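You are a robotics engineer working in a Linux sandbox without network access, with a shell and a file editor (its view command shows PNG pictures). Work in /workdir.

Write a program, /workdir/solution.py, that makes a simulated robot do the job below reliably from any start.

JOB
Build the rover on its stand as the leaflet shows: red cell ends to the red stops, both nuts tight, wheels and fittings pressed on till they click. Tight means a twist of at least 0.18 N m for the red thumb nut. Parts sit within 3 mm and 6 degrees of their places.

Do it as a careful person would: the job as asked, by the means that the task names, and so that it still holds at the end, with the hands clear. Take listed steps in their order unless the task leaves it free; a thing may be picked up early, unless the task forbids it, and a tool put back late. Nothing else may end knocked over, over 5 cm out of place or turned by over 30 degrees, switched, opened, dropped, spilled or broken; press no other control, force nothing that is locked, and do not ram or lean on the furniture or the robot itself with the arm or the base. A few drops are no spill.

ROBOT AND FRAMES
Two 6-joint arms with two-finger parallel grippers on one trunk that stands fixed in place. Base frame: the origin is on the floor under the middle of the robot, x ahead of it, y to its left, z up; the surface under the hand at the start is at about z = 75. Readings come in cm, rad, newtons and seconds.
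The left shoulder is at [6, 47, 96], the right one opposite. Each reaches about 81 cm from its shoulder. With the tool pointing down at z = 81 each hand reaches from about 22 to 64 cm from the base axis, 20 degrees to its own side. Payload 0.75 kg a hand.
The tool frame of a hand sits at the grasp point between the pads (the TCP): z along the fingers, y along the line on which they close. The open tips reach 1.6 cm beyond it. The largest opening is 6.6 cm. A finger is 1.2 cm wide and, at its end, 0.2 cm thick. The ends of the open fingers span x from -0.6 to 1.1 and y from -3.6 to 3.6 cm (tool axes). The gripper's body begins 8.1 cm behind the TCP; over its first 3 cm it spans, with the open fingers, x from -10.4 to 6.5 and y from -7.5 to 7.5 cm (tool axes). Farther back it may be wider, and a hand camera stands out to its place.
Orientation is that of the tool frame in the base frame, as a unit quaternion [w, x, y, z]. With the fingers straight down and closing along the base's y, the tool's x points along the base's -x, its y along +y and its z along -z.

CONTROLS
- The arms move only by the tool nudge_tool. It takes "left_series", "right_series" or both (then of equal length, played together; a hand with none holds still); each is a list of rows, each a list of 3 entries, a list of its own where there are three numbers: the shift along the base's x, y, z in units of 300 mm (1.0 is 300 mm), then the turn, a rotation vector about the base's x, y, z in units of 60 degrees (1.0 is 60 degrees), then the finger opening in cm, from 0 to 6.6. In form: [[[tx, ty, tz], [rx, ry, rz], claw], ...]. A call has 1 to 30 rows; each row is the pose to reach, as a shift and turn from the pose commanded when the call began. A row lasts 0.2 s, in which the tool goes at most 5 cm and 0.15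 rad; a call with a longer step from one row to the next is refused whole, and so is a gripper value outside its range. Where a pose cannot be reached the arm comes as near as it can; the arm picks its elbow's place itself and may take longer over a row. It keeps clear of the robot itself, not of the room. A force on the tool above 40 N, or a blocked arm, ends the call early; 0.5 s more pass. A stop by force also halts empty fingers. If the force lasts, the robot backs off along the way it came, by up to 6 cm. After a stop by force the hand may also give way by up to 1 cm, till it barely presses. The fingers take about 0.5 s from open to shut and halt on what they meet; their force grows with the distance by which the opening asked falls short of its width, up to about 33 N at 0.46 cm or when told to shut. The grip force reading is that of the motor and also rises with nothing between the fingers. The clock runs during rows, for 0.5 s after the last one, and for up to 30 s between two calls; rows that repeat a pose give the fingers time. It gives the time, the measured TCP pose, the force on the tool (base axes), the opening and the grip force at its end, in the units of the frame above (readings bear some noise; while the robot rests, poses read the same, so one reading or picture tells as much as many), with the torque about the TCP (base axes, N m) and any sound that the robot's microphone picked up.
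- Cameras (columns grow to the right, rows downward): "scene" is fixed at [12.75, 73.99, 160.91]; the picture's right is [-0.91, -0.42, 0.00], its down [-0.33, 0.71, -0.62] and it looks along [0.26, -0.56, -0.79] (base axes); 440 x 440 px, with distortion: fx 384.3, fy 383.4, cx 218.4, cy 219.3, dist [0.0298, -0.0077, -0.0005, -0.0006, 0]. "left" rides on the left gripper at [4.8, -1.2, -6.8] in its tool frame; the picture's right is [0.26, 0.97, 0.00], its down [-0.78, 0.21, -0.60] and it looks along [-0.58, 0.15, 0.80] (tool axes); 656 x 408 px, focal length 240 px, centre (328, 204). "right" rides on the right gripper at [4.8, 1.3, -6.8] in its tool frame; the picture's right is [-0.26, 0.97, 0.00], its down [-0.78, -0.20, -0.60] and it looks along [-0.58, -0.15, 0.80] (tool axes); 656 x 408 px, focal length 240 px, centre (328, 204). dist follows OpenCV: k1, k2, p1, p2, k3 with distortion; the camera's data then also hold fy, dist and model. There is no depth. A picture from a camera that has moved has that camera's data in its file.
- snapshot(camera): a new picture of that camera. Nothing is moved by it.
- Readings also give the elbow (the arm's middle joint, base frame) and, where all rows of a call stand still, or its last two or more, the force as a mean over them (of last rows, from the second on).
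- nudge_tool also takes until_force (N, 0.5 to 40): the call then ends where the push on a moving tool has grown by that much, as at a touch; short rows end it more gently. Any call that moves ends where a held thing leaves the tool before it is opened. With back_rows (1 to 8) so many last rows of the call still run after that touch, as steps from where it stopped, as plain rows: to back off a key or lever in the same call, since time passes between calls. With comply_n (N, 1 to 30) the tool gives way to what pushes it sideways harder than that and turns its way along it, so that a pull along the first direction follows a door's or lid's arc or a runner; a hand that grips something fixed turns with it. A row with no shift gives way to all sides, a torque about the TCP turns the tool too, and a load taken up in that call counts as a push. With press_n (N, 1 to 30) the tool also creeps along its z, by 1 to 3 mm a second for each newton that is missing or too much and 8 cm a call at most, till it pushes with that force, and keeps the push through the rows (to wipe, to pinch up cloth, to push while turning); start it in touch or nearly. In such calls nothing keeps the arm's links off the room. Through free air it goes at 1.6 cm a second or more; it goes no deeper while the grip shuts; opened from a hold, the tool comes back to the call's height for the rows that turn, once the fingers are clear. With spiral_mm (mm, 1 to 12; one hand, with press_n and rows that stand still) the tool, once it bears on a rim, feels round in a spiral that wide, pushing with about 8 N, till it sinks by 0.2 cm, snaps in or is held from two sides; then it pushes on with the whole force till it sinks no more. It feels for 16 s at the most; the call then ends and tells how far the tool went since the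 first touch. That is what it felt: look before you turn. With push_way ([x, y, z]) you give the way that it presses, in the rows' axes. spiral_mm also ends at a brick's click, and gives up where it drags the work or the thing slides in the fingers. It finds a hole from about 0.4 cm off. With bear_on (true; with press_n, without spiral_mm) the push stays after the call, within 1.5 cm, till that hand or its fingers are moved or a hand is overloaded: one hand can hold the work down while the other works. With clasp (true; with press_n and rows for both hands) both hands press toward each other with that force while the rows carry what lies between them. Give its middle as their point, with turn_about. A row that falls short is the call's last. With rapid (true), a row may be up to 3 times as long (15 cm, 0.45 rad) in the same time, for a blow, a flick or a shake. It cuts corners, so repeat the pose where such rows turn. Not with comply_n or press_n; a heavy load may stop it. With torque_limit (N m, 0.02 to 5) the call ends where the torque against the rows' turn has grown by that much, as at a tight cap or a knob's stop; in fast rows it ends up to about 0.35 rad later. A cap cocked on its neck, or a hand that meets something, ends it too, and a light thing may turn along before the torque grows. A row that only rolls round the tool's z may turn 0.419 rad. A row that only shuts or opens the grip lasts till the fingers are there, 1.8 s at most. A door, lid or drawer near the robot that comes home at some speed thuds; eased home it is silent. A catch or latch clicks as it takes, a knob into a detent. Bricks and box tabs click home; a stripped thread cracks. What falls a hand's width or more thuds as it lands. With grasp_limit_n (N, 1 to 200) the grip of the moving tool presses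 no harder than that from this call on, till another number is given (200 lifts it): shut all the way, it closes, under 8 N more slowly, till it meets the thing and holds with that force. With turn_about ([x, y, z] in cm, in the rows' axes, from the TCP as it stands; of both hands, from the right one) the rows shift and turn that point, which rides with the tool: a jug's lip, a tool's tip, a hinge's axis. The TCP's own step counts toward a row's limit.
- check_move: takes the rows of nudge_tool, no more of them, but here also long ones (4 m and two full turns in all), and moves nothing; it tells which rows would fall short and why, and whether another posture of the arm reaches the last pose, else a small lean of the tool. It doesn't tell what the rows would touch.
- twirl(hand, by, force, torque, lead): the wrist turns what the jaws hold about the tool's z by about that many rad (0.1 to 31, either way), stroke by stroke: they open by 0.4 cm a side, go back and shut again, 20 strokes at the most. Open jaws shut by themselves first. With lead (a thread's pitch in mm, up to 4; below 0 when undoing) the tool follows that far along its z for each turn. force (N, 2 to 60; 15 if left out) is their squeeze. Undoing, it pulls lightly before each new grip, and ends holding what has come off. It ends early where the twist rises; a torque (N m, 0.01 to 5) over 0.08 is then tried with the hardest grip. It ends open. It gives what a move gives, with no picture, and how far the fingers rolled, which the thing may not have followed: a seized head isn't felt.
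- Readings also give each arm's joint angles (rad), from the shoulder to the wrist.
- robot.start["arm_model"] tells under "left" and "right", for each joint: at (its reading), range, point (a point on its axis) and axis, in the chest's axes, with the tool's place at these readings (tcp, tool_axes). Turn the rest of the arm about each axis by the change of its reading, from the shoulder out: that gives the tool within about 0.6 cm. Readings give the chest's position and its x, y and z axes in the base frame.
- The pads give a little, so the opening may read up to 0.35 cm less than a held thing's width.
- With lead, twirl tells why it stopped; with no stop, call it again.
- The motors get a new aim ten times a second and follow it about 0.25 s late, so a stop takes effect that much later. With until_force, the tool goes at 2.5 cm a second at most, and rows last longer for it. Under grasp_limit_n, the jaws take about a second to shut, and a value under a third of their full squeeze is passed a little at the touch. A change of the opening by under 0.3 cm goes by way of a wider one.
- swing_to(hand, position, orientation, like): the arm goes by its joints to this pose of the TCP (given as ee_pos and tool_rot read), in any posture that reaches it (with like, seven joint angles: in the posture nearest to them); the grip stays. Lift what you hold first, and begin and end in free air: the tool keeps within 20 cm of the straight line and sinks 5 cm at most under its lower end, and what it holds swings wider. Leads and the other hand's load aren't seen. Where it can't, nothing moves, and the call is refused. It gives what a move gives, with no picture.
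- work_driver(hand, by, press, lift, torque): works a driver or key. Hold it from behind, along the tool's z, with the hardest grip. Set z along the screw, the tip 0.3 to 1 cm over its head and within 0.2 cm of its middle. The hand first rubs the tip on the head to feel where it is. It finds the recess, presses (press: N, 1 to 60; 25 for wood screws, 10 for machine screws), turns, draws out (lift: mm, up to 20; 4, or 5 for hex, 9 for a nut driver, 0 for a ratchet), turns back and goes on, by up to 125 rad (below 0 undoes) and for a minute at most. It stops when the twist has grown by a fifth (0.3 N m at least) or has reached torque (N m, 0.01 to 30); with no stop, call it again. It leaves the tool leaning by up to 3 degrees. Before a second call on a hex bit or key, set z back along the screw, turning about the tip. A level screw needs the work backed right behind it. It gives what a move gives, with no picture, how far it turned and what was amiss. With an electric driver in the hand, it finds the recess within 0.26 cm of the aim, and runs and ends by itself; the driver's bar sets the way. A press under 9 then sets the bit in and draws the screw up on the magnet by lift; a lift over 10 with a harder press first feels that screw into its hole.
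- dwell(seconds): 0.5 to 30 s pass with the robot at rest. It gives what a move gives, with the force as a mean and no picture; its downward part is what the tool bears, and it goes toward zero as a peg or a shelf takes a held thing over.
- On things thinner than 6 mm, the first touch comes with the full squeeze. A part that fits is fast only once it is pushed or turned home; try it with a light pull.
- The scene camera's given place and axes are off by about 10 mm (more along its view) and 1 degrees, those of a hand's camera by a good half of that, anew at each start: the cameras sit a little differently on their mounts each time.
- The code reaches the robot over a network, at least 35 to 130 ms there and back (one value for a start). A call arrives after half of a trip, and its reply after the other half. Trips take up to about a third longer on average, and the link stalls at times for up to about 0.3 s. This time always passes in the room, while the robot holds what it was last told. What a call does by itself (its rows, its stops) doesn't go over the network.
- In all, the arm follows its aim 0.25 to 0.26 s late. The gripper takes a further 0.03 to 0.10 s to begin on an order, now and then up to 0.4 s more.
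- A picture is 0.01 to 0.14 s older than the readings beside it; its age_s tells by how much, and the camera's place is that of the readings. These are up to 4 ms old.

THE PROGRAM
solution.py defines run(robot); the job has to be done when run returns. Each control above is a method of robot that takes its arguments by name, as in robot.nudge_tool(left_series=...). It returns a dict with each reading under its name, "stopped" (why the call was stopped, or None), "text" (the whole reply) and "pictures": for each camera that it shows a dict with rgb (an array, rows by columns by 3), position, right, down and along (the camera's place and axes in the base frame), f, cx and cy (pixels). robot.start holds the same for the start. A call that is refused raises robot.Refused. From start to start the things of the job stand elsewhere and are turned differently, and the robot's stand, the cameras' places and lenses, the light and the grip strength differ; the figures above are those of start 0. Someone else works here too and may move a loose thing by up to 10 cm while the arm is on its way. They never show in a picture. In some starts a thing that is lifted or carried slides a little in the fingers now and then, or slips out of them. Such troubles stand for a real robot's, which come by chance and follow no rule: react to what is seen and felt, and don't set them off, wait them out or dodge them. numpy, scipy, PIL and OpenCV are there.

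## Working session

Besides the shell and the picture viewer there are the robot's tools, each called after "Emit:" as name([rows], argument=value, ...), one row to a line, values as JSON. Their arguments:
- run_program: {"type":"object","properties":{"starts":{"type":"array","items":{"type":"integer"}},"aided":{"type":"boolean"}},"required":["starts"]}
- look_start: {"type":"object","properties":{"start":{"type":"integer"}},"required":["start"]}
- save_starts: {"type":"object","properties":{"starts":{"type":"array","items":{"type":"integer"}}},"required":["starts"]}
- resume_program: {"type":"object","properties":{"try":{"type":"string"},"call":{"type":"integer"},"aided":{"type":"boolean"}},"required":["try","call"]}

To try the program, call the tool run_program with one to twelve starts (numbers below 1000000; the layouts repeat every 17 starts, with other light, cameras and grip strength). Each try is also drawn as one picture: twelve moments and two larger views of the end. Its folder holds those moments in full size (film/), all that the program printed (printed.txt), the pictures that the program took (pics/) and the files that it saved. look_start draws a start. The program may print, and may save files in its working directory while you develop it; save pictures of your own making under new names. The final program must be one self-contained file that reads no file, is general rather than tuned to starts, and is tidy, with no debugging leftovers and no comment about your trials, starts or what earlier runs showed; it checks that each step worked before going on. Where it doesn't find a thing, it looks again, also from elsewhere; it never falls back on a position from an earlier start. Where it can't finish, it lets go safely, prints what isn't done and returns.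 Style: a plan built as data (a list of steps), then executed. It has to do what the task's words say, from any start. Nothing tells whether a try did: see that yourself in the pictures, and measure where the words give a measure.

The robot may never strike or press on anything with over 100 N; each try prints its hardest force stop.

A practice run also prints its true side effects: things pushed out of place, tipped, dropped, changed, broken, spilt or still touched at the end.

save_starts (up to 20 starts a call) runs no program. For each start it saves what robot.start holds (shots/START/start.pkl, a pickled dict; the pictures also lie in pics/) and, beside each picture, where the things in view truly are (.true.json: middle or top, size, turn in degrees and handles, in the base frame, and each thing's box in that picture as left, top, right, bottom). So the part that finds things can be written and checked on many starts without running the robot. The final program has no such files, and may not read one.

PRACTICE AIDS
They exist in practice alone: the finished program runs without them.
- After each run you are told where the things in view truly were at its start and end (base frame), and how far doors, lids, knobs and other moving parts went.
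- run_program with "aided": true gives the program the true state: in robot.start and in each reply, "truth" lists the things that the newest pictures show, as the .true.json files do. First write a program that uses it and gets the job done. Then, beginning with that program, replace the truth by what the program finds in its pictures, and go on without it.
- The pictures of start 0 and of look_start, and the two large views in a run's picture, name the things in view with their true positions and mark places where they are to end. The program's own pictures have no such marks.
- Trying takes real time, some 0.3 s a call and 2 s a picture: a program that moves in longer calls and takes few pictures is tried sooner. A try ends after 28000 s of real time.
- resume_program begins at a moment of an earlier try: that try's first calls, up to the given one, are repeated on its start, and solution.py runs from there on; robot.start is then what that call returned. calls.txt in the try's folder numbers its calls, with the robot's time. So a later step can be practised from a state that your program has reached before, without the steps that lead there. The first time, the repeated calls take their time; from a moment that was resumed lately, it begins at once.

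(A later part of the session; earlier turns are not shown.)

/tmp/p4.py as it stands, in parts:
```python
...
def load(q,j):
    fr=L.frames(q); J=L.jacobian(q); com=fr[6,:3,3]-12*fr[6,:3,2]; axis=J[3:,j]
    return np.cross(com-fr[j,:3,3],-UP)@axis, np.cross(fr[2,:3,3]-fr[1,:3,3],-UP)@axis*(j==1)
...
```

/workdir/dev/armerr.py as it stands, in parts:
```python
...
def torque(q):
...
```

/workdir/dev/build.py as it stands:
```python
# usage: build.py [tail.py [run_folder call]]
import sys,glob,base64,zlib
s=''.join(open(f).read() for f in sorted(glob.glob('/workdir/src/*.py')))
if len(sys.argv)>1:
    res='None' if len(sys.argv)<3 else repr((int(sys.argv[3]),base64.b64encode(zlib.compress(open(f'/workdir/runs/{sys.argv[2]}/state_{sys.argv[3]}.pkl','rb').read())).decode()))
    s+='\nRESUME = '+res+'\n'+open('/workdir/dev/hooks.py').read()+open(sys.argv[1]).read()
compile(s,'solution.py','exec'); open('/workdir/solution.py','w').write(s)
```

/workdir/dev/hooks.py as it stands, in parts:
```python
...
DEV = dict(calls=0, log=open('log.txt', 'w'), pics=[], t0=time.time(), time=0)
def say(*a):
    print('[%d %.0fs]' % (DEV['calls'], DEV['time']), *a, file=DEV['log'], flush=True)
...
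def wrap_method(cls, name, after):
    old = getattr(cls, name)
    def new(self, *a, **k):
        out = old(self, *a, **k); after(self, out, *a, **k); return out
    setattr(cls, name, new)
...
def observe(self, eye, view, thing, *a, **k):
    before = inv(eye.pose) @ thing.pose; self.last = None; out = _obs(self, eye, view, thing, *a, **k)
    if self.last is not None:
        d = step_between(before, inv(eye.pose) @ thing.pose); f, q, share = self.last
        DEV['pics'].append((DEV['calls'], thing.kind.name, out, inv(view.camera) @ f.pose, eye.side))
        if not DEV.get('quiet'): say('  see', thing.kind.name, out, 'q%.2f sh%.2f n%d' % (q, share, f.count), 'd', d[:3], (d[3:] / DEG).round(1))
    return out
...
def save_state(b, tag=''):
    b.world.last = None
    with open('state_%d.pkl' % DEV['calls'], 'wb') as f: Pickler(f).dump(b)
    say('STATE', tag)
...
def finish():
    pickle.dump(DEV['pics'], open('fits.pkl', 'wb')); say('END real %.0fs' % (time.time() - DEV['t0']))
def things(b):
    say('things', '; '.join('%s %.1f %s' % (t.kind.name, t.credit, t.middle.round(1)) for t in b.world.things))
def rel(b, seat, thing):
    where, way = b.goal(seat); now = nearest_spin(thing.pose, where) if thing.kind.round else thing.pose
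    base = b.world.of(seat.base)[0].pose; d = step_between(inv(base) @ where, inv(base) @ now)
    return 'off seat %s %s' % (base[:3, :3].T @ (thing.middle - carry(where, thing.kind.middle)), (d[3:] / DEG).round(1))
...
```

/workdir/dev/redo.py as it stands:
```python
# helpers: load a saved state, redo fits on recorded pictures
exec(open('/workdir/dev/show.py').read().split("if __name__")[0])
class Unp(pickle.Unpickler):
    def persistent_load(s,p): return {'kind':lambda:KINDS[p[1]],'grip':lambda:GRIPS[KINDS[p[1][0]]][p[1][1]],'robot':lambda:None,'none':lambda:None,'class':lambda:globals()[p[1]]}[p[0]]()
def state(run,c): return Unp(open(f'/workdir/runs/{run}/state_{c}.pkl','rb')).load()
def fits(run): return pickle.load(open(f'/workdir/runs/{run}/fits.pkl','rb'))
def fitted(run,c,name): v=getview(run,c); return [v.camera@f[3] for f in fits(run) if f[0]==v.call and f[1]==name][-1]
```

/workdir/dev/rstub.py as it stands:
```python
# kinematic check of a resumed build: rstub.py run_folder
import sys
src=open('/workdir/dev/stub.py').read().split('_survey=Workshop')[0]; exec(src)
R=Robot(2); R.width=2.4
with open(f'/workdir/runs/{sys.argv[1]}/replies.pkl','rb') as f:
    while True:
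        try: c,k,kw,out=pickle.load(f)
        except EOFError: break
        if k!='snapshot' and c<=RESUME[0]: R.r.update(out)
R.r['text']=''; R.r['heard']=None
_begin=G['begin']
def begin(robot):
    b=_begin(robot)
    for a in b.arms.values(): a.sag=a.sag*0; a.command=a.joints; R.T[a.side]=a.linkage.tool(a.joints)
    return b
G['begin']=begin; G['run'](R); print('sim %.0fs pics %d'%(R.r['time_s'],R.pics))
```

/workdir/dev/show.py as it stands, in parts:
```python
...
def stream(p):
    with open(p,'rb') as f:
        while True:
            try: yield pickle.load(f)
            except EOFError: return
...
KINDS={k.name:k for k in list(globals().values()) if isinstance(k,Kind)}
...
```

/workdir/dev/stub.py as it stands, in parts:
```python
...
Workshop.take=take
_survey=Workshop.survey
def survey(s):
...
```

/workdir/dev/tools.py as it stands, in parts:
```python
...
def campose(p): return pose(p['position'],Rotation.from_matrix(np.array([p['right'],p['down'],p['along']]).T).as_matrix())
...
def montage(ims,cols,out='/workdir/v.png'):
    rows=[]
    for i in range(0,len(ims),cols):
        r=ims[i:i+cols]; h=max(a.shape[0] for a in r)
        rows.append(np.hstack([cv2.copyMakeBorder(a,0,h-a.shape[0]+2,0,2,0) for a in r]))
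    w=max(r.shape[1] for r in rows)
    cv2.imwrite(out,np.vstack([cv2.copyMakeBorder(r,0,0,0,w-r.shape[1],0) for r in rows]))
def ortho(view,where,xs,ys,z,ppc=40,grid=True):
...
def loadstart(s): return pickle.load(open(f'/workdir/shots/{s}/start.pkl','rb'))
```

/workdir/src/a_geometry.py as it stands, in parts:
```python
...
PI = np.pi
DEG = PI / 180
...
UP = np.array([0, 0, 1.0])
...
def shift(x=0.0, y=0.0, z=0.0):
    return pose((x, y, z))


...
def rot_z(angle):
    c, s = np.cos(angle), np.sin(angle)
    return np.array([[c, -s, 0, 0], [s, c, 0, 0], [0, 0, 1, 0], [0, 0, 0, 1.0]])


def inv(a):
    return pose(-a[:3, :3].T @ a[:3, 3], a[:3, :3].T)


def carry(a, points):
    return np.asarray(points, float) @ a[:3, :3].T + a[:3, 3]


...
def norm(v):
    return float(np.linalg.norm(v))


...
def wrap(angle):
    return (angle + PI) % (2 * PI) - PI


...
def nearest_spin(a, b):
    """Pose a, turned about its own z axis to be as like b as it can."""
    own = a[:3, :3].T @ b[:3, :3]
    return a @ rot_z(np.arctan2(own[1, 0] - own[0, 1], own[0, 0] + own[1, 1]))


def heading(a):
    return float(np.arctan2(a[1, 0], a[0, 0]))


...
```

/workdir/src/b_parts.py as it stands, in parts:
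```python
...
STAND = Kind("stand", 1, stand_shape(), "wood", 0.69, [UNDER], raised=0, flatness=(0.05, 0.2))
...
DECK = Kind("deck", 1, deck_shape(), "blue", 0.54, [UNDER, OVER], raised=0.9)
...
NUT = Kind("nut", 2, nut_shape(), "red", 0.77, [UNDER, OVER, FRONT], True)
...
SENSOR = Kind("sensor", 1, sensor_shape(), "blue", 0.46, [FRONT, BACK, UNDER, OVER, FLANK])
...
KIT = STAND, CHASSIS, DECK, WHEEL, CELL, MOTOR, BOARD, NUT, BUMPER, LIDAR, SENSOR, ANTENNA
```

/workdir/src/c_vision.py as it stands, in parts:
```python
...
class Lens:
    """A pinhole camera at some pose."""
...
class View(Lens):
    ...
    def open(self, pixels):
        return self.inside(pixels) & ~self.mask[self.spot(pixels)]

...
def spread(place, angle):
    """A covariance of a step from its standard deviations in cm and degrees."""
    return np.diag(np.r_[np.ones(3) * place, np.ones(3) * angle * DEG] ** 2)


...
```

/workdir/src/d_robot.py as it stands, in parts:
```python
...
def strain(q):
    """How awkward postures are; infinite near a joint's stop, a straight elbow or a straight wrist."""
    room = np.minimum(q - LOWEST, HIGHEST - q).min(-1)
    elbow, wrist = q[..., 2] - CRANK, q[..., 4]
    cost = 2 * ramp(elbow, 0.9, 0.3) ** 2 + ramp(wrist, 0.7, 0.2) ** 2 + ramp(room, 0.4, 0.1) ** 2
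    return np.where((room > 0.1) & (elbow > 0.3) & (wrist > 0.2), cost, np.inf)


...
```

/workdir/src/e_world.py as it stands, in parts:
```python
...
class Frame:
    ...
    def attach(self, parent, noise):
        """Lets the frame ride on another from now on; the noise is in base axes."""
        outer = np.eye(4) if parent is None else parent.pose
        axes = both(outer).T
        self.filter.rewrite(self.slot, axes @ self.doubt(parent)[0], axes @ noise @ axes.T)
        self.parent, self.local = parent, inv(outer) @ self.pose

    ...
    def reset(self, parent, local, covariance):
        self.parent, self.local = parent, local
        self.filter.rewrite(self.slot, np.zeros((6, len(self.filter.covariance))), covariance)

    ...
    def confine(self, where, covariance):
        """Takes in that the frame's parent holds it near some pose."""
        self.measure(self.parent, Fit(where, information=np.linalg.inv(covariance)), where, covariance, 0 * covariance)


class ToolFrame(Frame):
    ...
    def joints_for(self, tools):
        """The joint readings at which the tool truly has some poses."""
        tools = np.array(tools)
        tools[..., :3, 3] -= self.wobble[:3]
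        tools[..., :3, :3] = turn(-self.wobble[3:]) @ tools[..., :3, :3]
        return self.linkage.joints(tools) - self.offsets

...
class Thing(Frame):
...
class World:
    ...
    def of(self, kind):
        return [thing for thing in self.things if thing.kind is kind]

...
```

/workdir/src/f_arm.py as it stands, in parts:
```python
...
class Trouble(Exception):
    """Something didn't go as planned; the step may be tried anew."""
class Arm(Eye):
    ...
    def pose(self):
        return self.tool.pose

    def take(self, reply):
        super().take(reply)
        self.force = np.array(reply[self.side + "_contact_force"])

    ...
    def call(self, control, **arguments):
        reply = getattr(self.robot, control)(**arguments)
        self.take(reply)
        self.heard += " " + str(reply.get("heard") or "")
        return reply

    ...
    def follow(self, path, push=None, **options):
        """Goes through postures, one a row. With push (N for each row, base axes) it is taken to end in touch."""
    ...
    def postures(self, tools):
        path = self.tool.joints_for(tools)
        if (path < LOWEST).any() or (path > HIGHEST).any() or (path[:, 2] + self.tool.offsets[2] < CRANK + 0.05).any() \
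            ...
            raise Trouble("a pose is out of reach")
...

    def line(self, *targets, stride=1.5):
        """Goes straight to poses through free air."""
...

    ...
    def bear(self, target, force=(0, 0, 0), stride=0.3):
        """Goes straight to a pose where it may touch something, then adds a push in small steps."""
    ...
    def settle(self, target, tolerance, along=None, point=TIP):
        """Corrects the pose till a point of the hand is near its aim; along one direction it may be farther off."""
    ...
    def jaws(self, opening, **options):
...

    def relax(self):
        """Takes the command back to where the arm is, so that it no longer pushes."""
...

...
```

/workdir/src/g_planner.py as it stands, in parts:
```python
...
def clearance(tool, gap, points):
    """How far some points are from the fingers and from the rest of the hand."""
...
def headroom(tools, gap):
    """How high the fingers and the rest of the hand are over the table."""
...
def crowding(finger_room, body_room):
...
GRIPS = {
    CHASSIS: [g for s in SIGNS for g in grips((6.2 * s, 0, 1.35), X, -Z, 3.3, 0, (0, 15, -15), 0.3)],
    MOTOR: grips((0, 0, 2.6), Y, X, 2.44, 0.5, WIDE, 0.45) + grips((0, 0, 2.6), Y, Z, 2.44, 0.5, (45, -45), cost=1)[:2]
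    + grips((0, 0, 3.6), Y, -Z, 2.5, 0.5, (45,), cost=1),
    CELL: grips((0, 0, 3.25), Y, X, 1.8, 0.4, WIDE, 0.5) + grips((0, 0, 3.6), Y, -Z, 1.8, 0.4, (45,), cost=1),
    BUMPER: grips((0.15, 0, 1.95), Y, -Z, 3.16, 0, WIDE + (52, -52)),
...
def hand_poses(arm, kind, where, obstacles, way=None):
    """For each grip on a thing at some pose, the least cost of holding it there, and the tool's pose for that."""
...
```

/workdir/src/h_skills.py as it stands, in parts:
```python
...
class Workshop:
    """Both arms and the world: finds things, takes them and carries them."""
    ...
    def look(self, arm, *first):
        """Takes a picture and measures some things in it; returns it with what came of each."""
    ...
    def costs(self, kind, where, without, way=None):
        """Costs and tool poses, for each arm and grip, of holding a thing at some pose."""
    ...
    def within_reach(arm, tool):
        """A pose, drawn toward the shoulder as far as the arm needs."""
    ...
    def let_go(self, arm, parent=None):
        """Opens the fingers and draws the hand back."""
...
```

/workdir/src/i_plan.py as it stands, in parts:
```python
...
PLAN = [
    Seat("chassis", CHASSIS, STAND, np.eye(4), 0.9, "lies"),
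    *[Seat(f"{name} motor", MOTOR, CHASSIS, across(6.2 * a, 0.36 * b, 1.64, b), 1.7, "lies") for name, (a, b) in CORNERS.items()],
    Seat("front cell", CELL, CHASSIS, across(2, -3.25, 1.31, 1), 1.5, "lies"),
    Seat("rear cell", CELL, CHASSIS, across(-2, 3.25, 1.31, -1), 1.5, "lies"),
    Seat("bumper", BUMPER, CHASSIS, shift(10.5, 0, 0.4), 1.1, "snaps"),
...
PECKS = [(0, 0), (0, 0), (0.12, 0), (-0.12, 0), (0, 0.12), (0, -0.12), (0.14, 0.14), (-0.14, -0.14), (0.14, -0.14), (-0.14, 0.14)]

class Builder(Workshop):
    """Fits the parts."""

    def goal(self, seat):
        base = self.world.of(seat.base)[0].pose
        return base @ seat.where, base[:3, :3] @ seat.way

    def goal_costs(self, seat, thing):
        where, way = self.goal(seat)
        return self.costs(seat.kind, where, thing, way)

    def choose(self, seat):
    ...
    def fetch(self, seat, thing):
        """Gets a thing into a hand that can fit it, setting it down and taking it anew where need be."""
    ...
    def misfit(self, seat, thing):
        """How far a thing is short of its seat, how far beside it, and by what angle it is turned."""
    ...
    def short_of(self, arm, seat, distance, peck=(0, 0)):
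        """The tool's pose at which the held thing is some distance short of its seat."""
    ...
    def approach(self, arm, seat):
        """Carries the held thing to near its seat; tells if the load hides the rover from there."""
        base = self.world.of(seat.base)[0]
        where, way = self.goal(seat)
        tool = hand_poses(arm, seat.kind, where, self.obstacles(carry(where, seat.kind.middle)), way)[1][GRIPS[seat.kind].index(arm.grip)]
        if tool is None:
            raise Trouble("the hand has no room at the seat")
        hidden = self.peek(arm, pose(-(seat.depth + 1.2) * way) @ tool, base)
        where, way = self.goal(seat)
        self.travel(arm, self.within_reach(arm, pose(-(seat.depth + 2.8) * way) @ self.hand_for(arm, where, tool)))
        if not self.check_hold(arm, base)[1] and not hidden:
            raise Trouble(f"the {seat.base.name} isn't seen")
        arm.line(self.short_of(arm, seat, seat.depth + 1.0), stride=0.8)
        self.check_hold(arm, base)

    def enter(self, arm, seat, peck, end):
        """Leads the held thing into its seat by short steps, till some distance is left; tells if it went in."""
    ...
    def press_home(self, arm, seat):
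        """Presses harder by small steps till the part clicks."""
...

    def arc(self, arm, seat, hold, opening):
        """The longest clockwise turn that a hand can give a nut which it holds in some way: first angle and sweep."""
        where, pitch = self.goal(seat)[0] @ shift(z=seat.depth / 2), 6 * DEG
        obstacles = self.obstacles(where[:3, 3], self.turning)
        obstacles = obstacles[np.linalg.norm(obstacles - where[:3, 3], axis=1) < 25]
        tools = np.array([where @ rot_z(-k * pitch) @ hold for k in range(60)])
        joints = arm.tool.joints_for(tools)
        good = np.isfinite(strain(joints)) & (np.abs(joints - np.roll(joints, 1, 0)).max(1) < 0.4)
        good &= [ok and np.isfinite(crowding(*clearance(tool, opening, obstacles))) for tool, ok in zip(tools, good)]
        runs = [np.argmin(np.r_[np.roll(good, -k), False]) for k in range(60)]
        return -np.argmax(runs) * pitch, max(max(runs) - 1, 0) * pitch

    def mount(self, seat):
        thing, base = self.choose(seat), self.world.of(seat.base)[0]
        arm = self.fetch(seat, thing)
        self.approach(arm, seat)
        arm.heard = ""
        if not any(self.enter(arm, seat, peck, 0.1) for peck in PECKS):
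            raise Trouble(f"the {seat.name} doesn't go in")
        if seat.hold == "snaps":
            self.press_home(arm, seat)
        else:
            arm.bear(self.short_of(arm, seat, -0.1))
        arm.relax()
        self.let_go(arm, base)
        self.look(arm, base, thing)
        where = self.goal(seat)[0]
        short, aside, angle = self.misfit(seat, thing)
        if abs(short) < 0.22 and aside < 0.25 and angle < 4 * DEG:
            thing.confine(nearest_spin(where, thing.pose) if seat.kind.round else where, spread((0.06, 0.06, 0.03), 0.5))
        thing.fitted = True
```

```bash
cd /workdir; cat > dev/t4.py <<'EOF'
def run(robot):
    b = begin(robot)
    try:
        arm = b.arms['left']; seat = PLAN[9]; nut = b.turning; deck = b.world.of(DECK)[0]
        T = lambda: DEV['reply'].get('left_torque')[2]
        at = lambda left, angle, hold: b.goal(seat)[0] @ shift(z=left) @ rot_z(angle) @ hold
        arm.jaws(3.4, grasp_limit_n=200)
        for k, dz, shut in ((0, 0, False), (0, 0, True), (0, -0.35, True), (0, 0.3, True), (2, -0.35, True), (2, 0, True)):
            hold = GRIPS[NUT][k].tool
            now = lambda: heading(inv(b.goal(seat)[0]) @ arm.pose @ inv(hold))
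            first = -20 * DEG + heading(inv(b.goal(seat)[0]) @ arm.pose @ inv(hold)) if k == 0 and not shut else first
            arm.line(at(dz, first, hold)); arm.settle(at(dz, first, hold), 0.1)
            if shut: arm.jaws(0)
            out = []
            for a in range(5, 61, 5):
                arm.follow(arm.postures([at(dz, first - a * DEG, hold)]), [-1.5 * UP]); out.append(T())
            say('grip', k, dz, shut, out, arm.gap)
            arm.relax(); arm.jaws(3.4)
            if shut and dz <= 0:
                for limit in (0.2, 0.25, 0.3):
                    arm.line(at(dz, first, hold)); arm.jaws(0)
                    stopped = arm.follow(arm.postures([at(dz, first - a * DEG, hold) for a in range(2, 57, 2)]), [-1.5 * UP] * 28, torque_limit=limit)
                    say('  limit', limit, bool(stopped), 'turned %.0f' % (wrap(first - now()) / DEG), T())
                    arm.relax(); arm.jaws(3.4)
        hold = GRIPS[NUT][0].tool
        arm.line(at(0, first, hold)); arm.settle(at(0, first, hold), 0.1)
        for tq in (0.22, 0.4):
            r = arm.call('twirl', hand='left', by=3.0, force=15, torque=tq, lead=0.8); say(r['text'][:600])
    except Exception:
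        say(traceback.format_exc()[-900:])
    finish()
EOF
python dev/build.py dev/t4.py 022_start2 456 && python dev/rstub.py 022_start2; tail -4 /tmp/stub/log.txt
```

```text
sim 996s pics 0
[613 996s]   settled [0. 0. 0.] [ 0. -0.  0.] F [ 3.8 -3.2 -1. ]
[614 996s] 
[615 996s] 
[615 996s] END real 0s
```

Emit:
resume_program(try="022_start2", call=456)

```text
start 2: the program ran to its end; ended at 1049 s after 172 calls; force stops 0; side effects: rover nut0 is still touched; picture: runs/024_start2/film.png
truly, at the start (base frame, cm): build stand middle [47.5, 20.0, 76.8], turned -90.0 degrees; orange chassis middle [47.4, 56.3, 77.4], turned -90.0 degrees; blue deck middle [50.6, 37.6, 77.7], turned -158.0 degrees; gear motor middle [48.1, -0.7, 76.6], turned -172.0 degrees; gear motor middle [48.1, -9.9, 76.6], turned -172.0 degrees; gear motor middle [42.7, -0.7, 76.6], turned -172.0 degrees; gear motor middle [42.7, -9.9, 76.6], turned -172.0 degrees; teal cell middle [48.1, -18.9, 76.3], turned -160.0 degrees; teal cell middle [42.7, -18.9, 76.3], turned -160.0 degrees; rover wheel middle [55.1, 0.8, 78.4], turned -103.0 degrees; rover wheel middle [55.1, -5.9, 78.4], turned -103.0 degrees; rover wheel middle [55.1, -12.6, 78.4], turned -103.0 degrees; rover wheel middle [55.1, -19.3, 78.4], turned -103.0 degrees; red thumb nut middle [28.1, 31.3, 75.8], turned -119.0 degrees; red thumb nut middle [34.9, 13.8, 75.8], turned 72.0 degrees; white bumper middle [32.1, 53.9, 76.7], turned -105.0 degrees
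truly, at the end (base frame, cm): orange chassis middle [45.9, 20.0, 79.8], turned -97.0 degrees; blue deck middle [46.9, 19.9, 82.2], turned -97.0 degrees; gear motor middle [40.3, 17.1, 79.4], turned 173.0 degrees; rover wheel middle [55.7, 0.5, 78.4], turned -179.0 degrees; rover wheel middle [55.6, -6.2, 78.4], turned 1.0 degrees; rover wheel middle [55.7, -12.8, 78.4], turned 2.0 degrees; rover wheel middle [55.9, -19.5, 78.4], turned -176.0 degrees; red thumb nut middle [46.3, 15.2, 81.9], turned 13.0 degrees; red thumb nut middle [34.9, 13.8, 75.8], turned 72.0 degrees; white bumper middle [36.2, 21.3, 79.6], turned -97.0 degrees; green rover board middle [35.0, 7.0, 76.1], turned -91.0 degrees; round laser scanner middle [41.9, -26.9, 76.9], turned -95.0 degrees; blue sonar sensor middle [43.1, 9.7, 75.7], turned 47.0 degrees; black aerial middle [35.6, -21.4, 79.9], turned -90.0 degrees; rover parts tray middle [45.1, -9.9, 77.0], turned -89.0 degrees; yellow lead middle [32.6, -44.8, 75.7]
```

```bash
cd /workdir; grep -v "settled\|jaws\|  !" runs/024_start2/log.txt | cut -c1-260
```

```text
[471 767s] grip 0 0 False [0.04, 0.01, 0.02, 0.01, 0.03, 0.03, 0.03, 0.05, 0.05, 0.04, 0.04, 0.0] 3.4
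[487 785s] grip 0 0 True [0.26, 0.34, 0.37, 0.25, 0.26, 0.13, 0.27, 0.27, 0.16, 0.25, 0.32, 0.38] 2.37
[492 792s]   limit 0.2 True turned 3 -0.14
[497 799s]   limit 0.25 True turned 19 0.02
[502 808s]   limit 0.3 True turned 20 -0.09
[520 827s] grip 0 -0.35 True [0.31, 0.24, 0.23, 0.32, 0.34, 0.14, 0.25, 0.31, 0.44, 0.26, 0.29, 0.46] 2.29
[525 834s]   limit 0.2 True turned 4 -0.15
[530 840s]   limit 0.25 True turned 5 -0.02
[535 853s]   limit 0.3 True turned 51 -0.19
[554 874s] grip 0 0.3 True [0.24, 0.29, 0.23, 0.21, 0.28, 0.34, 0.39, 0.25, 0.28, 0.29, 0.24, 0.34] 2.29
[571 893s] grip 2 -0.35 True [0.18, 0.32, 0.3, 0.23, 0.2, 0.34, 0.3, 0.27, 0.2, 0.21, 0.3, 0.32] 2.44
[576 902s]   limit 0.2 True turned 9 -0.13
[581 908s]   limit 0.25 True turned 10 -0.16
[586 920s]   limit 0.3 True turned 34 -0.05
[605 940s] grip 2 0 True [0.27, 0.42, 0.34, 0.29, 0.17, 0.14, 0.26, 0.3, 0.24, 0.19, 0.32, 0.4] 2.45
[610 947s]   limit 0.2 True turned 3 -0.17
[615 954s]   limit 0.25 True turned 8 -0.18
[620 960s]   limit 0.3 True turned 10 -0.16
[627 985s] time_s: 985.0
left_ee_pos: [47.55, 15.23, 83.19]
left_tool_rot: [-0.007, 0.979, 0.201, 0.022]
left_contact_force: [1.3, 0.3, 1.0]
left_mean force: [1.91, -0.78, -0.69]
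left_torque: [0.03, 0.06, -0.02]
left_finger_gap: 3.85
left_grasp_force: 0.0
left_joint angles: [0.67, 0.719, 0.0, 1.246, -0.049, 1.159, -2.047]
left_elbow: [25.08, 32.19, 115.08]
right_ee_pos: [29.97, -48.3, 104.85]
right_tool_rot: [0.005, -0.003, 1.0, -0.012]
right_contact_force: [0.3, 0.3, 0.7]
right_mean force: [-0.01, 0.04, 0.02]
right_torque: [0.03, 0.01, -0.01]
right_finger_gap: 2.82
right_grasp_force: 0.1
right_joint ang
[628 1049s] time_s: 1048.6
left_ee_pos: [46.58, 12.59, 84.17]
left_tool_rot: [0.023, 0.51, 0.86, 0.023]
left_contact_force: [-2.2, 1.2, 0.1]
left_mean force: [-1.65, 1.22, 0.19]
left_torque: [-0.04, -0.05, 0.01]
left_finger_gap: 0.0
left_grasp_force: 26.1
left_joint angles: [0.724, 0.724, 0.0, 1.201, -0.059, 1.182, -0.326]
left_elbow: [24.01, 30.95, 114.41]
right_ee_pos: [29.97, -48.3, 104.85]
right_tool_rot: [0.005, -0.003, 1.0, -0.012]
right_contact_force: [-0.5, -0.8, -1.0]
right_mean force: [-0.04, -0.04, 0.04]
right_torque: [-0.02, -0.03, 0.03]
right_finger_gap: 2.82
right_grasp_force: 0.0
right_join
[628 1049s] END real 588s
```

```bash
cd /workdir; python - <<'EOF'
exec(open('/workdir/dev/redo.py').read())
for c,k,kw,o in stream('/workdir/runs/024_start2/replies.pkl'):
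    if k=='twirl': print(c,kw,[l for l in o['text'].splitlines() if not l.startswith(('left_','right_','chest'))], o.get('heard'))
EOF
grep -c "heard" runs/024_start2/log.txt
```

```text
627 {'hand': 'left', 'by': 3.0, 'force': 15, 'torque': 0.22, 'lead': 0.8} ['time_s: 985.0', 'fingers rolled: 3.002', 'strokes: 3'] None
628 {'hand': 'left', 'by': 3.0, 'force': 15, 'torque': 0.4, 'lead': 0.8} ['time_s: 1048.6', 'fingers rolled: 1.012', 'strokes: 3', 'stopped: the grip shut on nothing'] None
0
```

View /workdir/runs/024_start2/film.png

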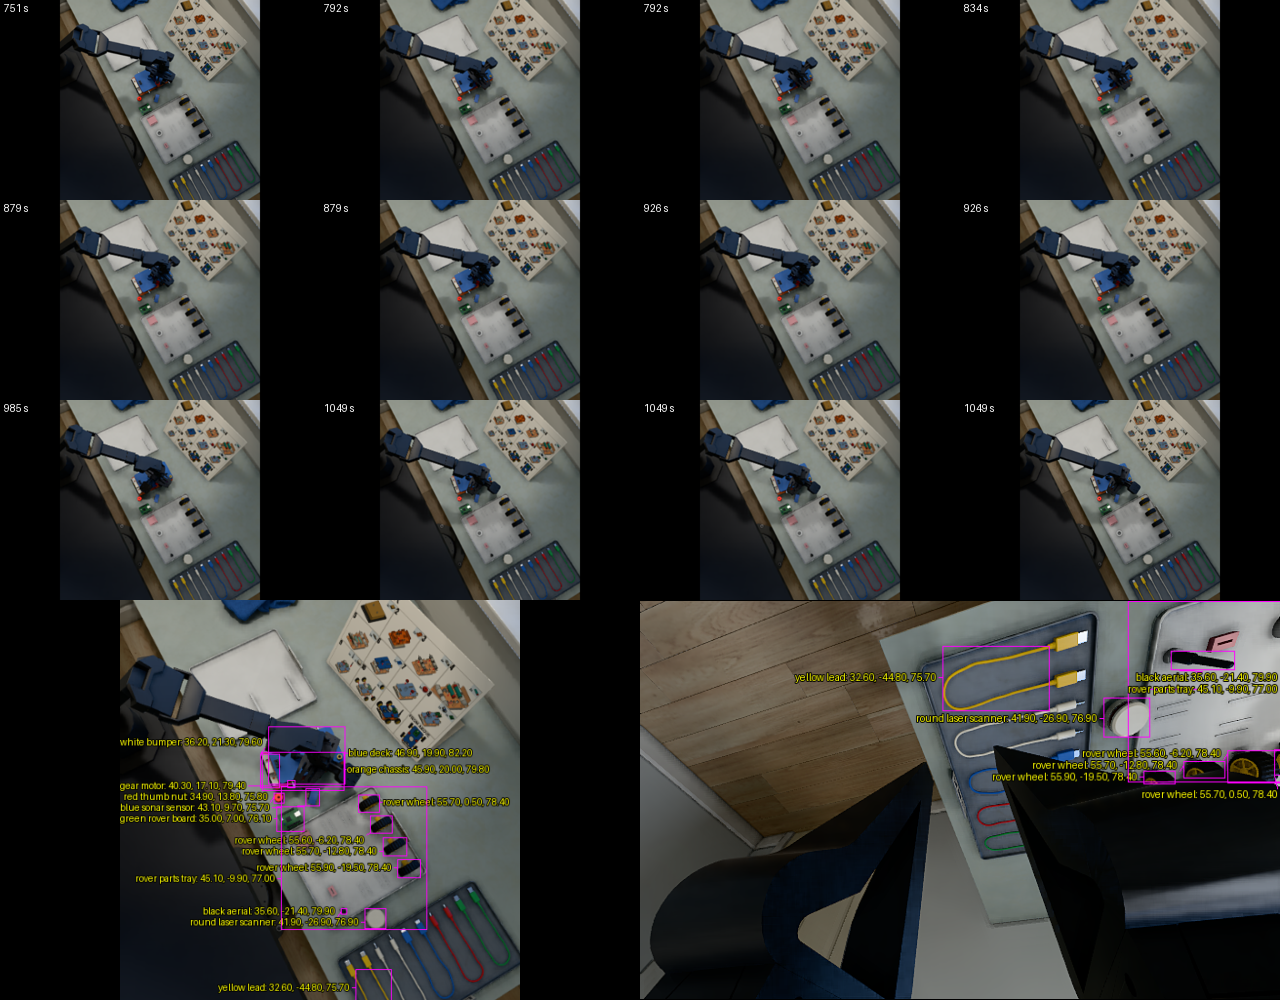

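```bash
cd /workdir; python - <<'EOF'
p='src/f_arm.py'; s=open(p).read()
s=s.replace('''        self.force = np.array(reply[self.side + "_contact_force"])''','''        self.force, self.torque = (np.array(reply[self.side + name]) for name in ("_contact_force", "_torque"))''')
open(p,'w').write(s)
p='src/i_plan.py'; s=open(p).read()
s=s.replace('''        where, way = self.goal(seat)
        return self.costs(seat.kind, where, thing, way)
''','''        """Costs and tool poses, for each arm and grip, of putting a thing on its seat."""
        where, way = self.goal(seat)
        if seat.hold != "screws":
            return self.costs(seat.kind, where, thing, way)
        arcs = [(grip, *self.arc(arm, where, thing, grip)) for arm in self.arms.values() for grip in GRIPS[seat.kind]]
        return (np.array([grip.cost + 5 / sweep if sweep > 0.8 else np.inf for grip, _, sweep in arcs]),
                [where @ rot_z(first) @ grip.tool for grip, first, _ in arcs])
''')
s=s.replace('''        tool = hand_poses(arm, seat.kind, where, self.obstacles(carry(where, seat.kind.middle)), way)[1][GRIPS[seat.kind].index(arm.grip)]
        if tool is None:
''','''        k = list(self.arms.values()).index(arm) * len(GRIPS[seat.kind]) + GRIPS[seat.kind].index(arm.grip)
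        cost, tool = (entries[k] for entries in self.goal_costs(seat, arm.held))
        if np.isinf(cost):
''')
old=s[s.index("    def arc(self"):s.index("    def mount(self")]
new='''    def arc(self, arm, where, nut, grip):
        """The longest clockwise turn that a grip can give a nut at some pose: its first angle and its sweep."""
        obstacles, pitch = self.obstacles(where[:3, 3], nut), 6 * DEG
        obstacles = obstacles[np.linalg.norm(obstacles - where[:3, 3], axis=1) < 25]
        tools = np.array([where @ rot_z(-k * pitch) @ grip.tool for k in range(60)])
        joints = arm.tool.joints_for(tools)
        good = np.isfinite(strain(joints)) & (np.abs(joints - np.roll(joints, 1, 0)).max(1) < 0.4)
        good &= [ok and np.isfinite(crowding(*clearance(tool, grip.opening, obstacles))) for tool, ok in zip(tools, good)]
        runs = [np.argmin(np.r_[np.roll(good, -k), False]) for k in range(60)]
        return -np.argmax(runs) * pitch, max(max(runs) - 1, 0) * pitch

    def roll(self, arm, axis, hold, first, last, push=None):
        """Turns the hand about the z axis of a pose, from one angle to another."""
        angles = np.linspace(first, last, int(abs(last - first) / 0.13) + 2)[1:]
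        stopped = arm.follow(arm.postures([axis @ rot_z(angle) @ hold for angle in angles]), push and [-push * UP] * len(angles))
        if stopped:
            raise Trouble(f"the {arm.side} arm stopped: {stopped}")

    def screw(self, arm, seat, nut):
        """Runs a nut down its stud stroke by stroke; tells if the twist, less the arm's own friction, came up to tight."""
        deck, hold, twists, height = self.world.of(seat.base)[0], inv(arm.pose) @ nut.pose, [], THREAD
        hold, angle = inv(hold), heading(inv(self.goal(seat)[0]) @ nut.pose)
        while True:
            first, sweep = self.arc(arm, self.goal(seat)[0], nut, arm.grip)
            angle = first - sweep / 2 + wrap(angle - first + sweep / 2)
            if arm.held is None:
                axis, hold = self.goal(seat)[0] @ shift(z=height), arm.grip.tool
                self.roll(arm, axis, hold, angle, first)
                arm.settle(axis @ rot_z(first) @ hold, 0.12)
                arm.jaws(0)
                angle = first
            end = first - sweep
            while angle > end + 0.02 and not tight(twists):
                step = min(angle - end, 0.1 if twists and twists[-1] > 0.15 else 1.0)
                height = max(0, height - PITCH * step / (2 * PI))
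                self.roll(arm, self.goal(seat)[0] @ shift(z=height), hold, angle, angle - step, 1.5)
                angle -= step
                twists.append(arm.torque[2])
            arm.jaws(arm.grip.opening)
            if arm.held is not None:
                nut.attach(deck, spread(0.1, 2))
                arm.held = None
            nut.reset(deck, seat.where @ shift(z=height), spread((0.05, 0.05, 0.12), 1))
            view = self.look(arm, deck)[0]
            if not self.world.observe(arm, view, nut, least=0.35):
                raise Trouble("the nut isn't on its stud")
            if tight(twists) or len(twists) > 110:
                return tight(twists)

'''
s=s.replace(old,new)
s=s.replace('''class Builder(Workshop):''','''THREAD, PITCH, TIGHT = 0.5, 0.085, 0.18


def tight(twists):
    """Whether several of the twists read while turning a nut lay well above those with which it ran free."""
    free = min(np.median(twists[:20] or [0]), 0.1)
    return sum(twist > free + 1.15 * TIGHT for twist in twists[-12:]) >= 4


class Builder(Workshop):''')
old=s[s.index("    def mount(self"):]
new='''    def mount(self, seat):
        thing, base = self.choose(seat), self.world.of(seat.base)[0]
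        arm = self.fetch(seat, thing)
        self.approach(arm, seat)
        arm.heard = ""
        if not any(self.enter(arm, seat, peck, THREAD - 0.15 if seat.hold == "screws" else 0.1) for peck in PECKS):
            raise Trouble(f"the {seat.name} doesn't go in")
        if seat.hold == "screws":
            self.screw(arm, seat, thing)
            arm.line(self.within_reach(arm, arm.pose @ shift(z=-4.5)))
        else:
            if seat.hold == "snaps":
                self.press_home(arm, seat)
            else:
                arm.bear(self.short_of(arm, seat, -0.1))
            arm.relax()
            self.let_go(arm, base)
        self.look(arm, base, thing)
        where = self.goal(seat)[0]
        short, aside, angle = self.misfit(seat, thing)
        if abs(short) < 0.22 and aside < 0.25 and angle < 4 * DEG:
            thing.confine(nearest_spin(where, thing.pose) if seat.kind.round else where, spread((0.06, 0.06, 0.03), 0.5))
        thing.fitted = True
'''
s=s.replace(old,new); open(p,'w').write(s)
EOF
cat >> dev/hooks.py <<'EOF'
wrap_method(Builder, 'roll', lambda s, o, arm, axis, hold, a, b, push=None: say('  roll %.0f twist %.2f' % ((b - a) / DEG, arm.torque[2]), (inv(axis) @ arm.pose @ inv(hold))[:3, 3]))
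wrap_method(Builder, 'screw', lambda s, o, *a: say('screw', o))
wrap_method(Builder, 'press_home', lambda s, o, *a: say('press_home', o))
EOF
cat > dev/t4.py <<'EOF'
def run(robot):
    b = begin(robot)
    try:
        arm = b.arms['left']; nut = b.turning; deck = b.world.of(DECK)[0]; nut.reset(deck, PLAN[9].where, spread(0.05, 1)); nut.fitted = True
        deck.local = shift(z=0.05) @ deck.local
        arm.line(arm.pose @ shift(z=-4.5))
        for seat in PLAN[10:LAST]:
            save_state(b, seat.name); thing = b.choose(seat)
            b.mount(seat); say('DONE', seat.name, rel(b, seat, thing))
        save_state(b, 'end')
    except Exception:
        say(traceback.format_exc()[-900:])
    finish()
LAST = 19
EOF
cat > /tmp/patch.py <<'EOF'
p='/workdir/dev/stub.py'; s=open(p).read()
if 'twist' not in s:
    s=s.replace("_survey=Workshop.survey","""_roll=Builder.roll; twist=[0]
def roll(s,arm,axis,hold,a,b,push=None):
    _roll(s,arm,axis,hold,a,b,push); twist[0]+=(a-b) if push else 0; arm.torque=np.array([0,0,.3 if twist[0]>37 else .05])
Builder.roll=roll
_screw=Builder.screw
def screw(s,*a): twist[0]=0; return _screw(s,*a)
Builder.screw=screw
_survey=Workshop.survey""",1)
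    open(p,'w').write(s)
EOF
python /tmp/patch.py; python dev/build.py dev/t4.py 023_start2 476 && python dev/rstub.py 023_start2; grep -v "settled\|jaws\|bore\|misfit\|roll\|enter\|STATE" /tmp/stub/log.txt | cut -c1-160
```

```text
sim 805s pics 7
[477 772s] route nut [34.69 13.78 75.72] left grip 2 lean 13 relay None
[499 805s] olution.py", line 1965, in mount
    self.screw(arm, seat, thing)
    ~~~~~~~~~~^^^^^^^^^^^^^^^^^^
  File "<string>", line 36, in screw
  File "solution.py", line 2003, in new
    out = old(self, *a, **k); after(self, out, *a, **k); return out
  File "solution.py", line 1935, in screw
    ~~~~~~~~~^^^^^^^^^^^^^^^^^^^^^^^^^^^^^^^
  File "solution.py", line 2003, in new
    out = old(self, *a, **k); after(self, out, *a, **k); return out
    stopped = arm.follow(arm.postures([axis @ rot_z(angle) @ hold for angle in angles]), push and [-push * UP] * len(angles))
                         ~~~~~~~~~~~~^^^^^^^^^^^^^^^^^^^^^^^^^^^^^^^^^^^^^^^^^^^^^^^^^^
  File "solution.py", line 1284, in postures
    raise Trouble("a pose is out of reach")
sol.Trouble: a pose is out of reach

[499 805s] END real 2s
```

```bash
cd /workdir; python - <<'EOF'
p='src/i_plan.py'; s=open(p).read()
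s=s.replace('''        deck, hold, twists, height = self.world.of(seat.base)[0], inv(arm.pose) @ nut.pose, [], THREAD
        hold, angle = inv(hold), heading(inv(self.goal(seat)[0]) @ nut.pose)
''','''        deck, twists, height = self.world.of(seat.base)[0], [], THREAD
        hold = inv(nearest_spin(nut.local, inv(arm.grip.tool)))
        angle = heading(inv(self.goal(seat)[0]) @ arm.pose @ inv(hold))
''')
open(p,'w').write(s)
EOF
python dev/build.py dev/t4.py 023_start2 476 && python dev/rstub.py 023_start2; grep -v "settled\|jaws\|bore\|misfit\|roll\|enter\|STATE" /tmp/stub/log.txt | cut -c1-160
```

```text
sim 970s pics 14
[477 772s] route nut [34.69 13.78 75.72] left grip 2 lean 13 relay None
[573 969s] screw True
[575 970s] DONE right nut off seat [0. 0. 0.] [0. 0. 0.]
[575 970s] Traceback (most recent call last):
  File "solution.py", line 2067, in run
    b.mount(seat); say('DONE', seat.name, rel(b, seat, thing))
    ~~~~~~~^^^^^^
  File "solution.py", line 1960, in mount
    arm = self.fetch(seat, thing)
  File "solution.py", line 1846, in fetch
    arm, grip, tool, relay = self.route(thing, self.goal_costs(seat, thing)[0])
                             ~~~~~~~~~~^^^^^^^^^^^^^^^^^^^^^^^^^^^^^^^^^^^^^^^^
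  File "solution.py", line 2004, in new
    out = old(self, *a, **k); after(self, out, *a, **k); return out
  File "solution.py", line 1648, in route
    raise Trouble(f"no grip takes the {kind.name} to its place")
sol.Trouble: no grip takes the sensor to its place

[575 970s] END real 4s
```

```bash
cd /workdir; cat > /tmp/q.py <<'EOF'
exec(open('/workdir/dev/redo.py').read())
b=state('023_start2',476); seat=PLAN[11]; t=b.world.of(SENSOR)[0]
leans=(0, 20, -20, 35, -35, 45, -45, 55, -55, 70, -70, 90, -90, 135, -135)
g=b.goal_costs(seat,t)[0].reshape(2,-1,2); c=b.costs(SENSOR,t.pose,t)[0].reshape(2,-1,2)
for i,l in enumerate(leans): print(l,'goal',g[0,i],'pick',c[0,i],c[1,i])
where,way=b.goal(seat); arm=b.arms['left']; obs=b.obstacles(where[:3,3],t)
for k in (8,9,12,13,16,17):
    G=GRIPS[SENSOR][k]; tool=where@G.tool; print(k,arm.tool.joints_for(tool),clearance(tool,G.opening,obs),headroom(t.pose@G.tool,G.opening),arm.tool.joints_for(t.pose@G.tool))
print(t.pose)
EOF
python /tmp/q.py
```

```text
0 goal [0. 0.] pick [inf inf] [inf inf]
20 goal [0.31 0.3 ] pick [inf inf] [inf inf]
-20 goal [0.27 0.27] pick [inf inf] [inf inf]
35 goal [0.97 0.96] pick [inf inf] [inf inf]
-35 goal [0.99 0.83] pick [inf inf] [inf inf]
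45 goal [1.41 1.41] pick [inf inf] [inf inf]
-45 goal [1.87  inf] pick [inf inf] [inf inf]
55 goal [2.02 2.02] pick [inf inf] [inf inf]
-55 goal [inf inf] pick [inf inf] [inf inf]
70 goal [3.72 3.5 ] pick [inf inf] [inf inf]
-70 goal [inf inf] pick [inf inf] [inf inf]
90 goal [inf inf] pick [inf inf] [inf inf]
-90 goal [inf inf] pick [inf inf] [inf inf]
135 goal [inf inf] pick [inf inf] [inf inf]
-135 goal [inf inf] pick [inf inf] [inf inf]
8 [ 0.56  0.78  1.22  0.25  1.65 -2.62] (np.float64(1.2594349000102962), np.float64(1.7397684990680267)) (np.float64(0.4713829082072607), np.float64(-2.1179774951867216)) [ 0.8   1.49  0.2  -0.01  2.38  0.06]
9 [0.56 0.8  1.19 0.25 1.66 0.51] (np.float64(1.2957133514249461), np.float64(2.113558892718652)) (np.float64(0.4632678299607278), np.float64(-0.07850611026043453)) [ 0.8   1.48  0.2  -0.01  2.38 -3.08]
12 [ 0.53  0.91  1.05  0.32  1.85 -2.62] (np.float64(1.2227167579805993), np.float64(1.5168120008191242)) (np.float64(0.4556558448212229), np.float64(0.30546713620546484)) [ 0.8   1.45  0.2  -0.01  2.24  0.06]
13 [0.53 0.93 1.02 0.32 1.86 0.52] (np.float64(1.326157444181844), np.float64(0.36488852445644504)) (np.float64(0.44867866677303425), np.float64(1.4809266727956896)) [ 0.8   1.44  0.2  -0.01  2.25 -3.08]
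16 [ 0.51  1.05  0.87  0.41  2.05 -2.58] (np.float64(1.27283368259006), np.float64(0.7338759493190303)) (np.float64(0.4624996613979562), np.float64(2.7561721021539114)) [ 0.8   1.42  0.2  -0.02  2.1   0.05]
17 [0.51 1.07 0.84 0.41 2.06 0.56] (np.float64(1.3918985134406086), np.float64(-0.661138097913426)) (np.float64(0.45687238157253773), np.float64(3.03183529446477)) [ 0.8   1.41  0.2  -0.02  2.1  -3.09]
[[ 0.    0.68  0.73 41.81]
 [-0.01  0.73 -0.68 10.82]
 [-1.   -0.01  0.01 75.65]
 [ 0.    0.    0.    1.  ]]
```

```bash
cd /workdir; ls dev/sv; cat > dev/reh.py <<'EOF'
exec(open('/workdir/dev/redo.py').read())
class R0: 
    def __init__(s,n): s.start=loadstart(n)
def layout(n):
    b=Builder(R0(n))
    for name,where,credit in pickle.load(open(f'/workdir/dev/sv/sv{n}.pkl','rb'))[0]:
        t=Thing(b.world.filter,KINDS[name]); t.local=where; t.credit=credit; b.world.things.append(t)
    for k in KIT:
        for t in sorted(b.world.of(k),key=lambda t:-t.credit)[k.count:]: b.world.things.remove(t)
    return b
if __name__=='__main__':
  for n in map(int,sys.argv[1:]):
    for flip in (0,PI):
        b=layout(n); st=b.world.of(STAND)[0]; st.local=st.local@rot_z(flip); out=[]
        bare={t:b.costs(t.kind,t.pose,t)[0].min() for t in b.world.things if t.kind is not STAND}
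        for seat in PLAN:
            try: t=b.choose(seat)
            except Trouble: out.append(seat.name[:3]+' -'); continue
            g=b.goal_costs(seat,t)[0]; c=b.costs(t.kind,t.pose,t)[0]
            if g.min()>3 or c.min()>3: out.append('%s g%.1f p%.1f(%.1f)'%(seat.name,g.min(),c.min(),bare[t]))
            if seat.kind is SENSOR: out.append('S%.1f'%g.reshape(2,-1,2)[:,[6,8]].min())
            t.local=b.goal(seat)[0]; t.fitted=True
        away=st.middle-b.arms['left'].linkage.shoulder
        print(n,'r%.0f front%4.0f'%(norm(away[:2]),wrap(heading(st.pose)-np.arctan2(away[1],away[0]))/DEG),'; '.join(out))
EOF
(python dev/reh.py 17 18 20 21 22 23 > /tmp/r1.txt 2>&1 &) ; python dev/reh.py 24 25 27 28 31 33; sleep 3; cat /tmp/r1.txt
```

```text
sv17.pkl
sv18.pkl
sv20.pkl
sv21.pkl
sv22.pkl
sv23.pkl
sv24.pkl
sv25.pkl
sv27.pkl
sv28.pkl
sv31.pkl
sv33.pkl
24 r32 front -61 S2.3
24 r32 front 119 S2.3
25 r32 front -51 S2.3
25 r32 front 129 S2.3
27 r38 front  53 S2.3; boa -
27 r38 front-127 S2.3; boa -
28 r41 front -77 sen -; rear left wheel ginf p0.3(0.3); rea -
28 r41 front 103 sen -; rea -
31 r51 front -90 S2.3; rear left wheel ginf p0.6(0.6)
31 r51 front  90 S2.3; front right wheel ginf p0.6(1.1); rear right wheel ginf p0.3(0.3)
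33 r47 front  27 sensor g0.1 p5.3(2.7); S2.7
33 r47 front-153 sensor g0.0 p5.3(2.7); S2.4
17 r58 front-127 rea -; rea -; sen -; board g0.6 pinf(0.0); rear left wheel ginf p0.3(0.3)
17 r58 front  53 rea -; rea -; bumper ginf p0.0(0.0); sen -; board g0.0 pinf(0.0); front right wheel ginf p0.5(0.6)
18 r54 front-153 rear left motor ginf p0.4(0.4); rea -; Sinf; rear left wheel ginf p1.8(2.0)
18 r54 front  27 front right motor ginf p0.4(0.3); rea -; bumper ginf p0.0(0.0); S2.6; front right wheel ginf p1.8(3.0)
20 r53 front-142 sen -; ant -; rear left wheel g3.3 p0.1(0.1)
20 r53 front  38 sen -; ant -
21 r46 front 161 right nut g0.9 p3.3(2.4); sensor g0.0 pinf(inf); S2.9; front left wheel g0.0 p3.7(inf)
21 r46 front -19 right nut g0.9 pinf(2.4); sensor g0.0 pinf(inf); S3.2; front left wheel g2.0 p3.5(inf)
22 r56 front-132 bum -; Sinf; front left wheel g0.8 pinf(inf); rear left wheel ginf p0.6(0.6)
22 r56 front  48 bum -; S2.3; front left wheel g0.2 pinf(inf); front right wheel ginf p1.7(2.7)
23 r57 front -68 bumper g3.5 p0.0(0.0); sen -; boa -; ant -; front left wheel ginf p0.7(0.7); rear left wheel ginf p0.1(0.1)
23 r57 front 112 sen -; boa -; ant -; front right wheel ginf p0.3(0.3); rear right wheel ginf p0.0(0.0)
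```

```bash
cd /workdir; ls shots | tr '\n' ' '; cat > /tmp/q.py <<'EOF'
exec(open('/workdir/dev/redo.py').read())
ims=[]
for n in (0,1,3,5,6,9,12,13):
    p=loadstart(n)['pictures']['scene']; L=Lens(campose(p),p['f'],(p['cx'],p['cy']),(440,440)); L.rgb=p['rgb'].astype(np.float32)
    im=ortho(L,np.eye(4),(18,92),(-32,72),75,ppc=4.2,grid=False)
    for x in range(20,92,10):
        for y in range(-30,72,10): cv2.circle(im,(int((x-18)*4.2),int((72-y)*4.2)),2 if x==60 or y==0 else 1,(0,0,255),-1)
    cv2.putText(im,str(n),(3,14),0,0.5,(0,255,255),1); ims.append(im)
montage(ims,4)
EOF
python /tmp/q.py
```

```text
0 1 10 11 12 13 14 15 16 17 18 19 2 20 21 22 23 24 25 26 27 28 29 3 30 31 32 33 4 5 6 7 8 9 
```

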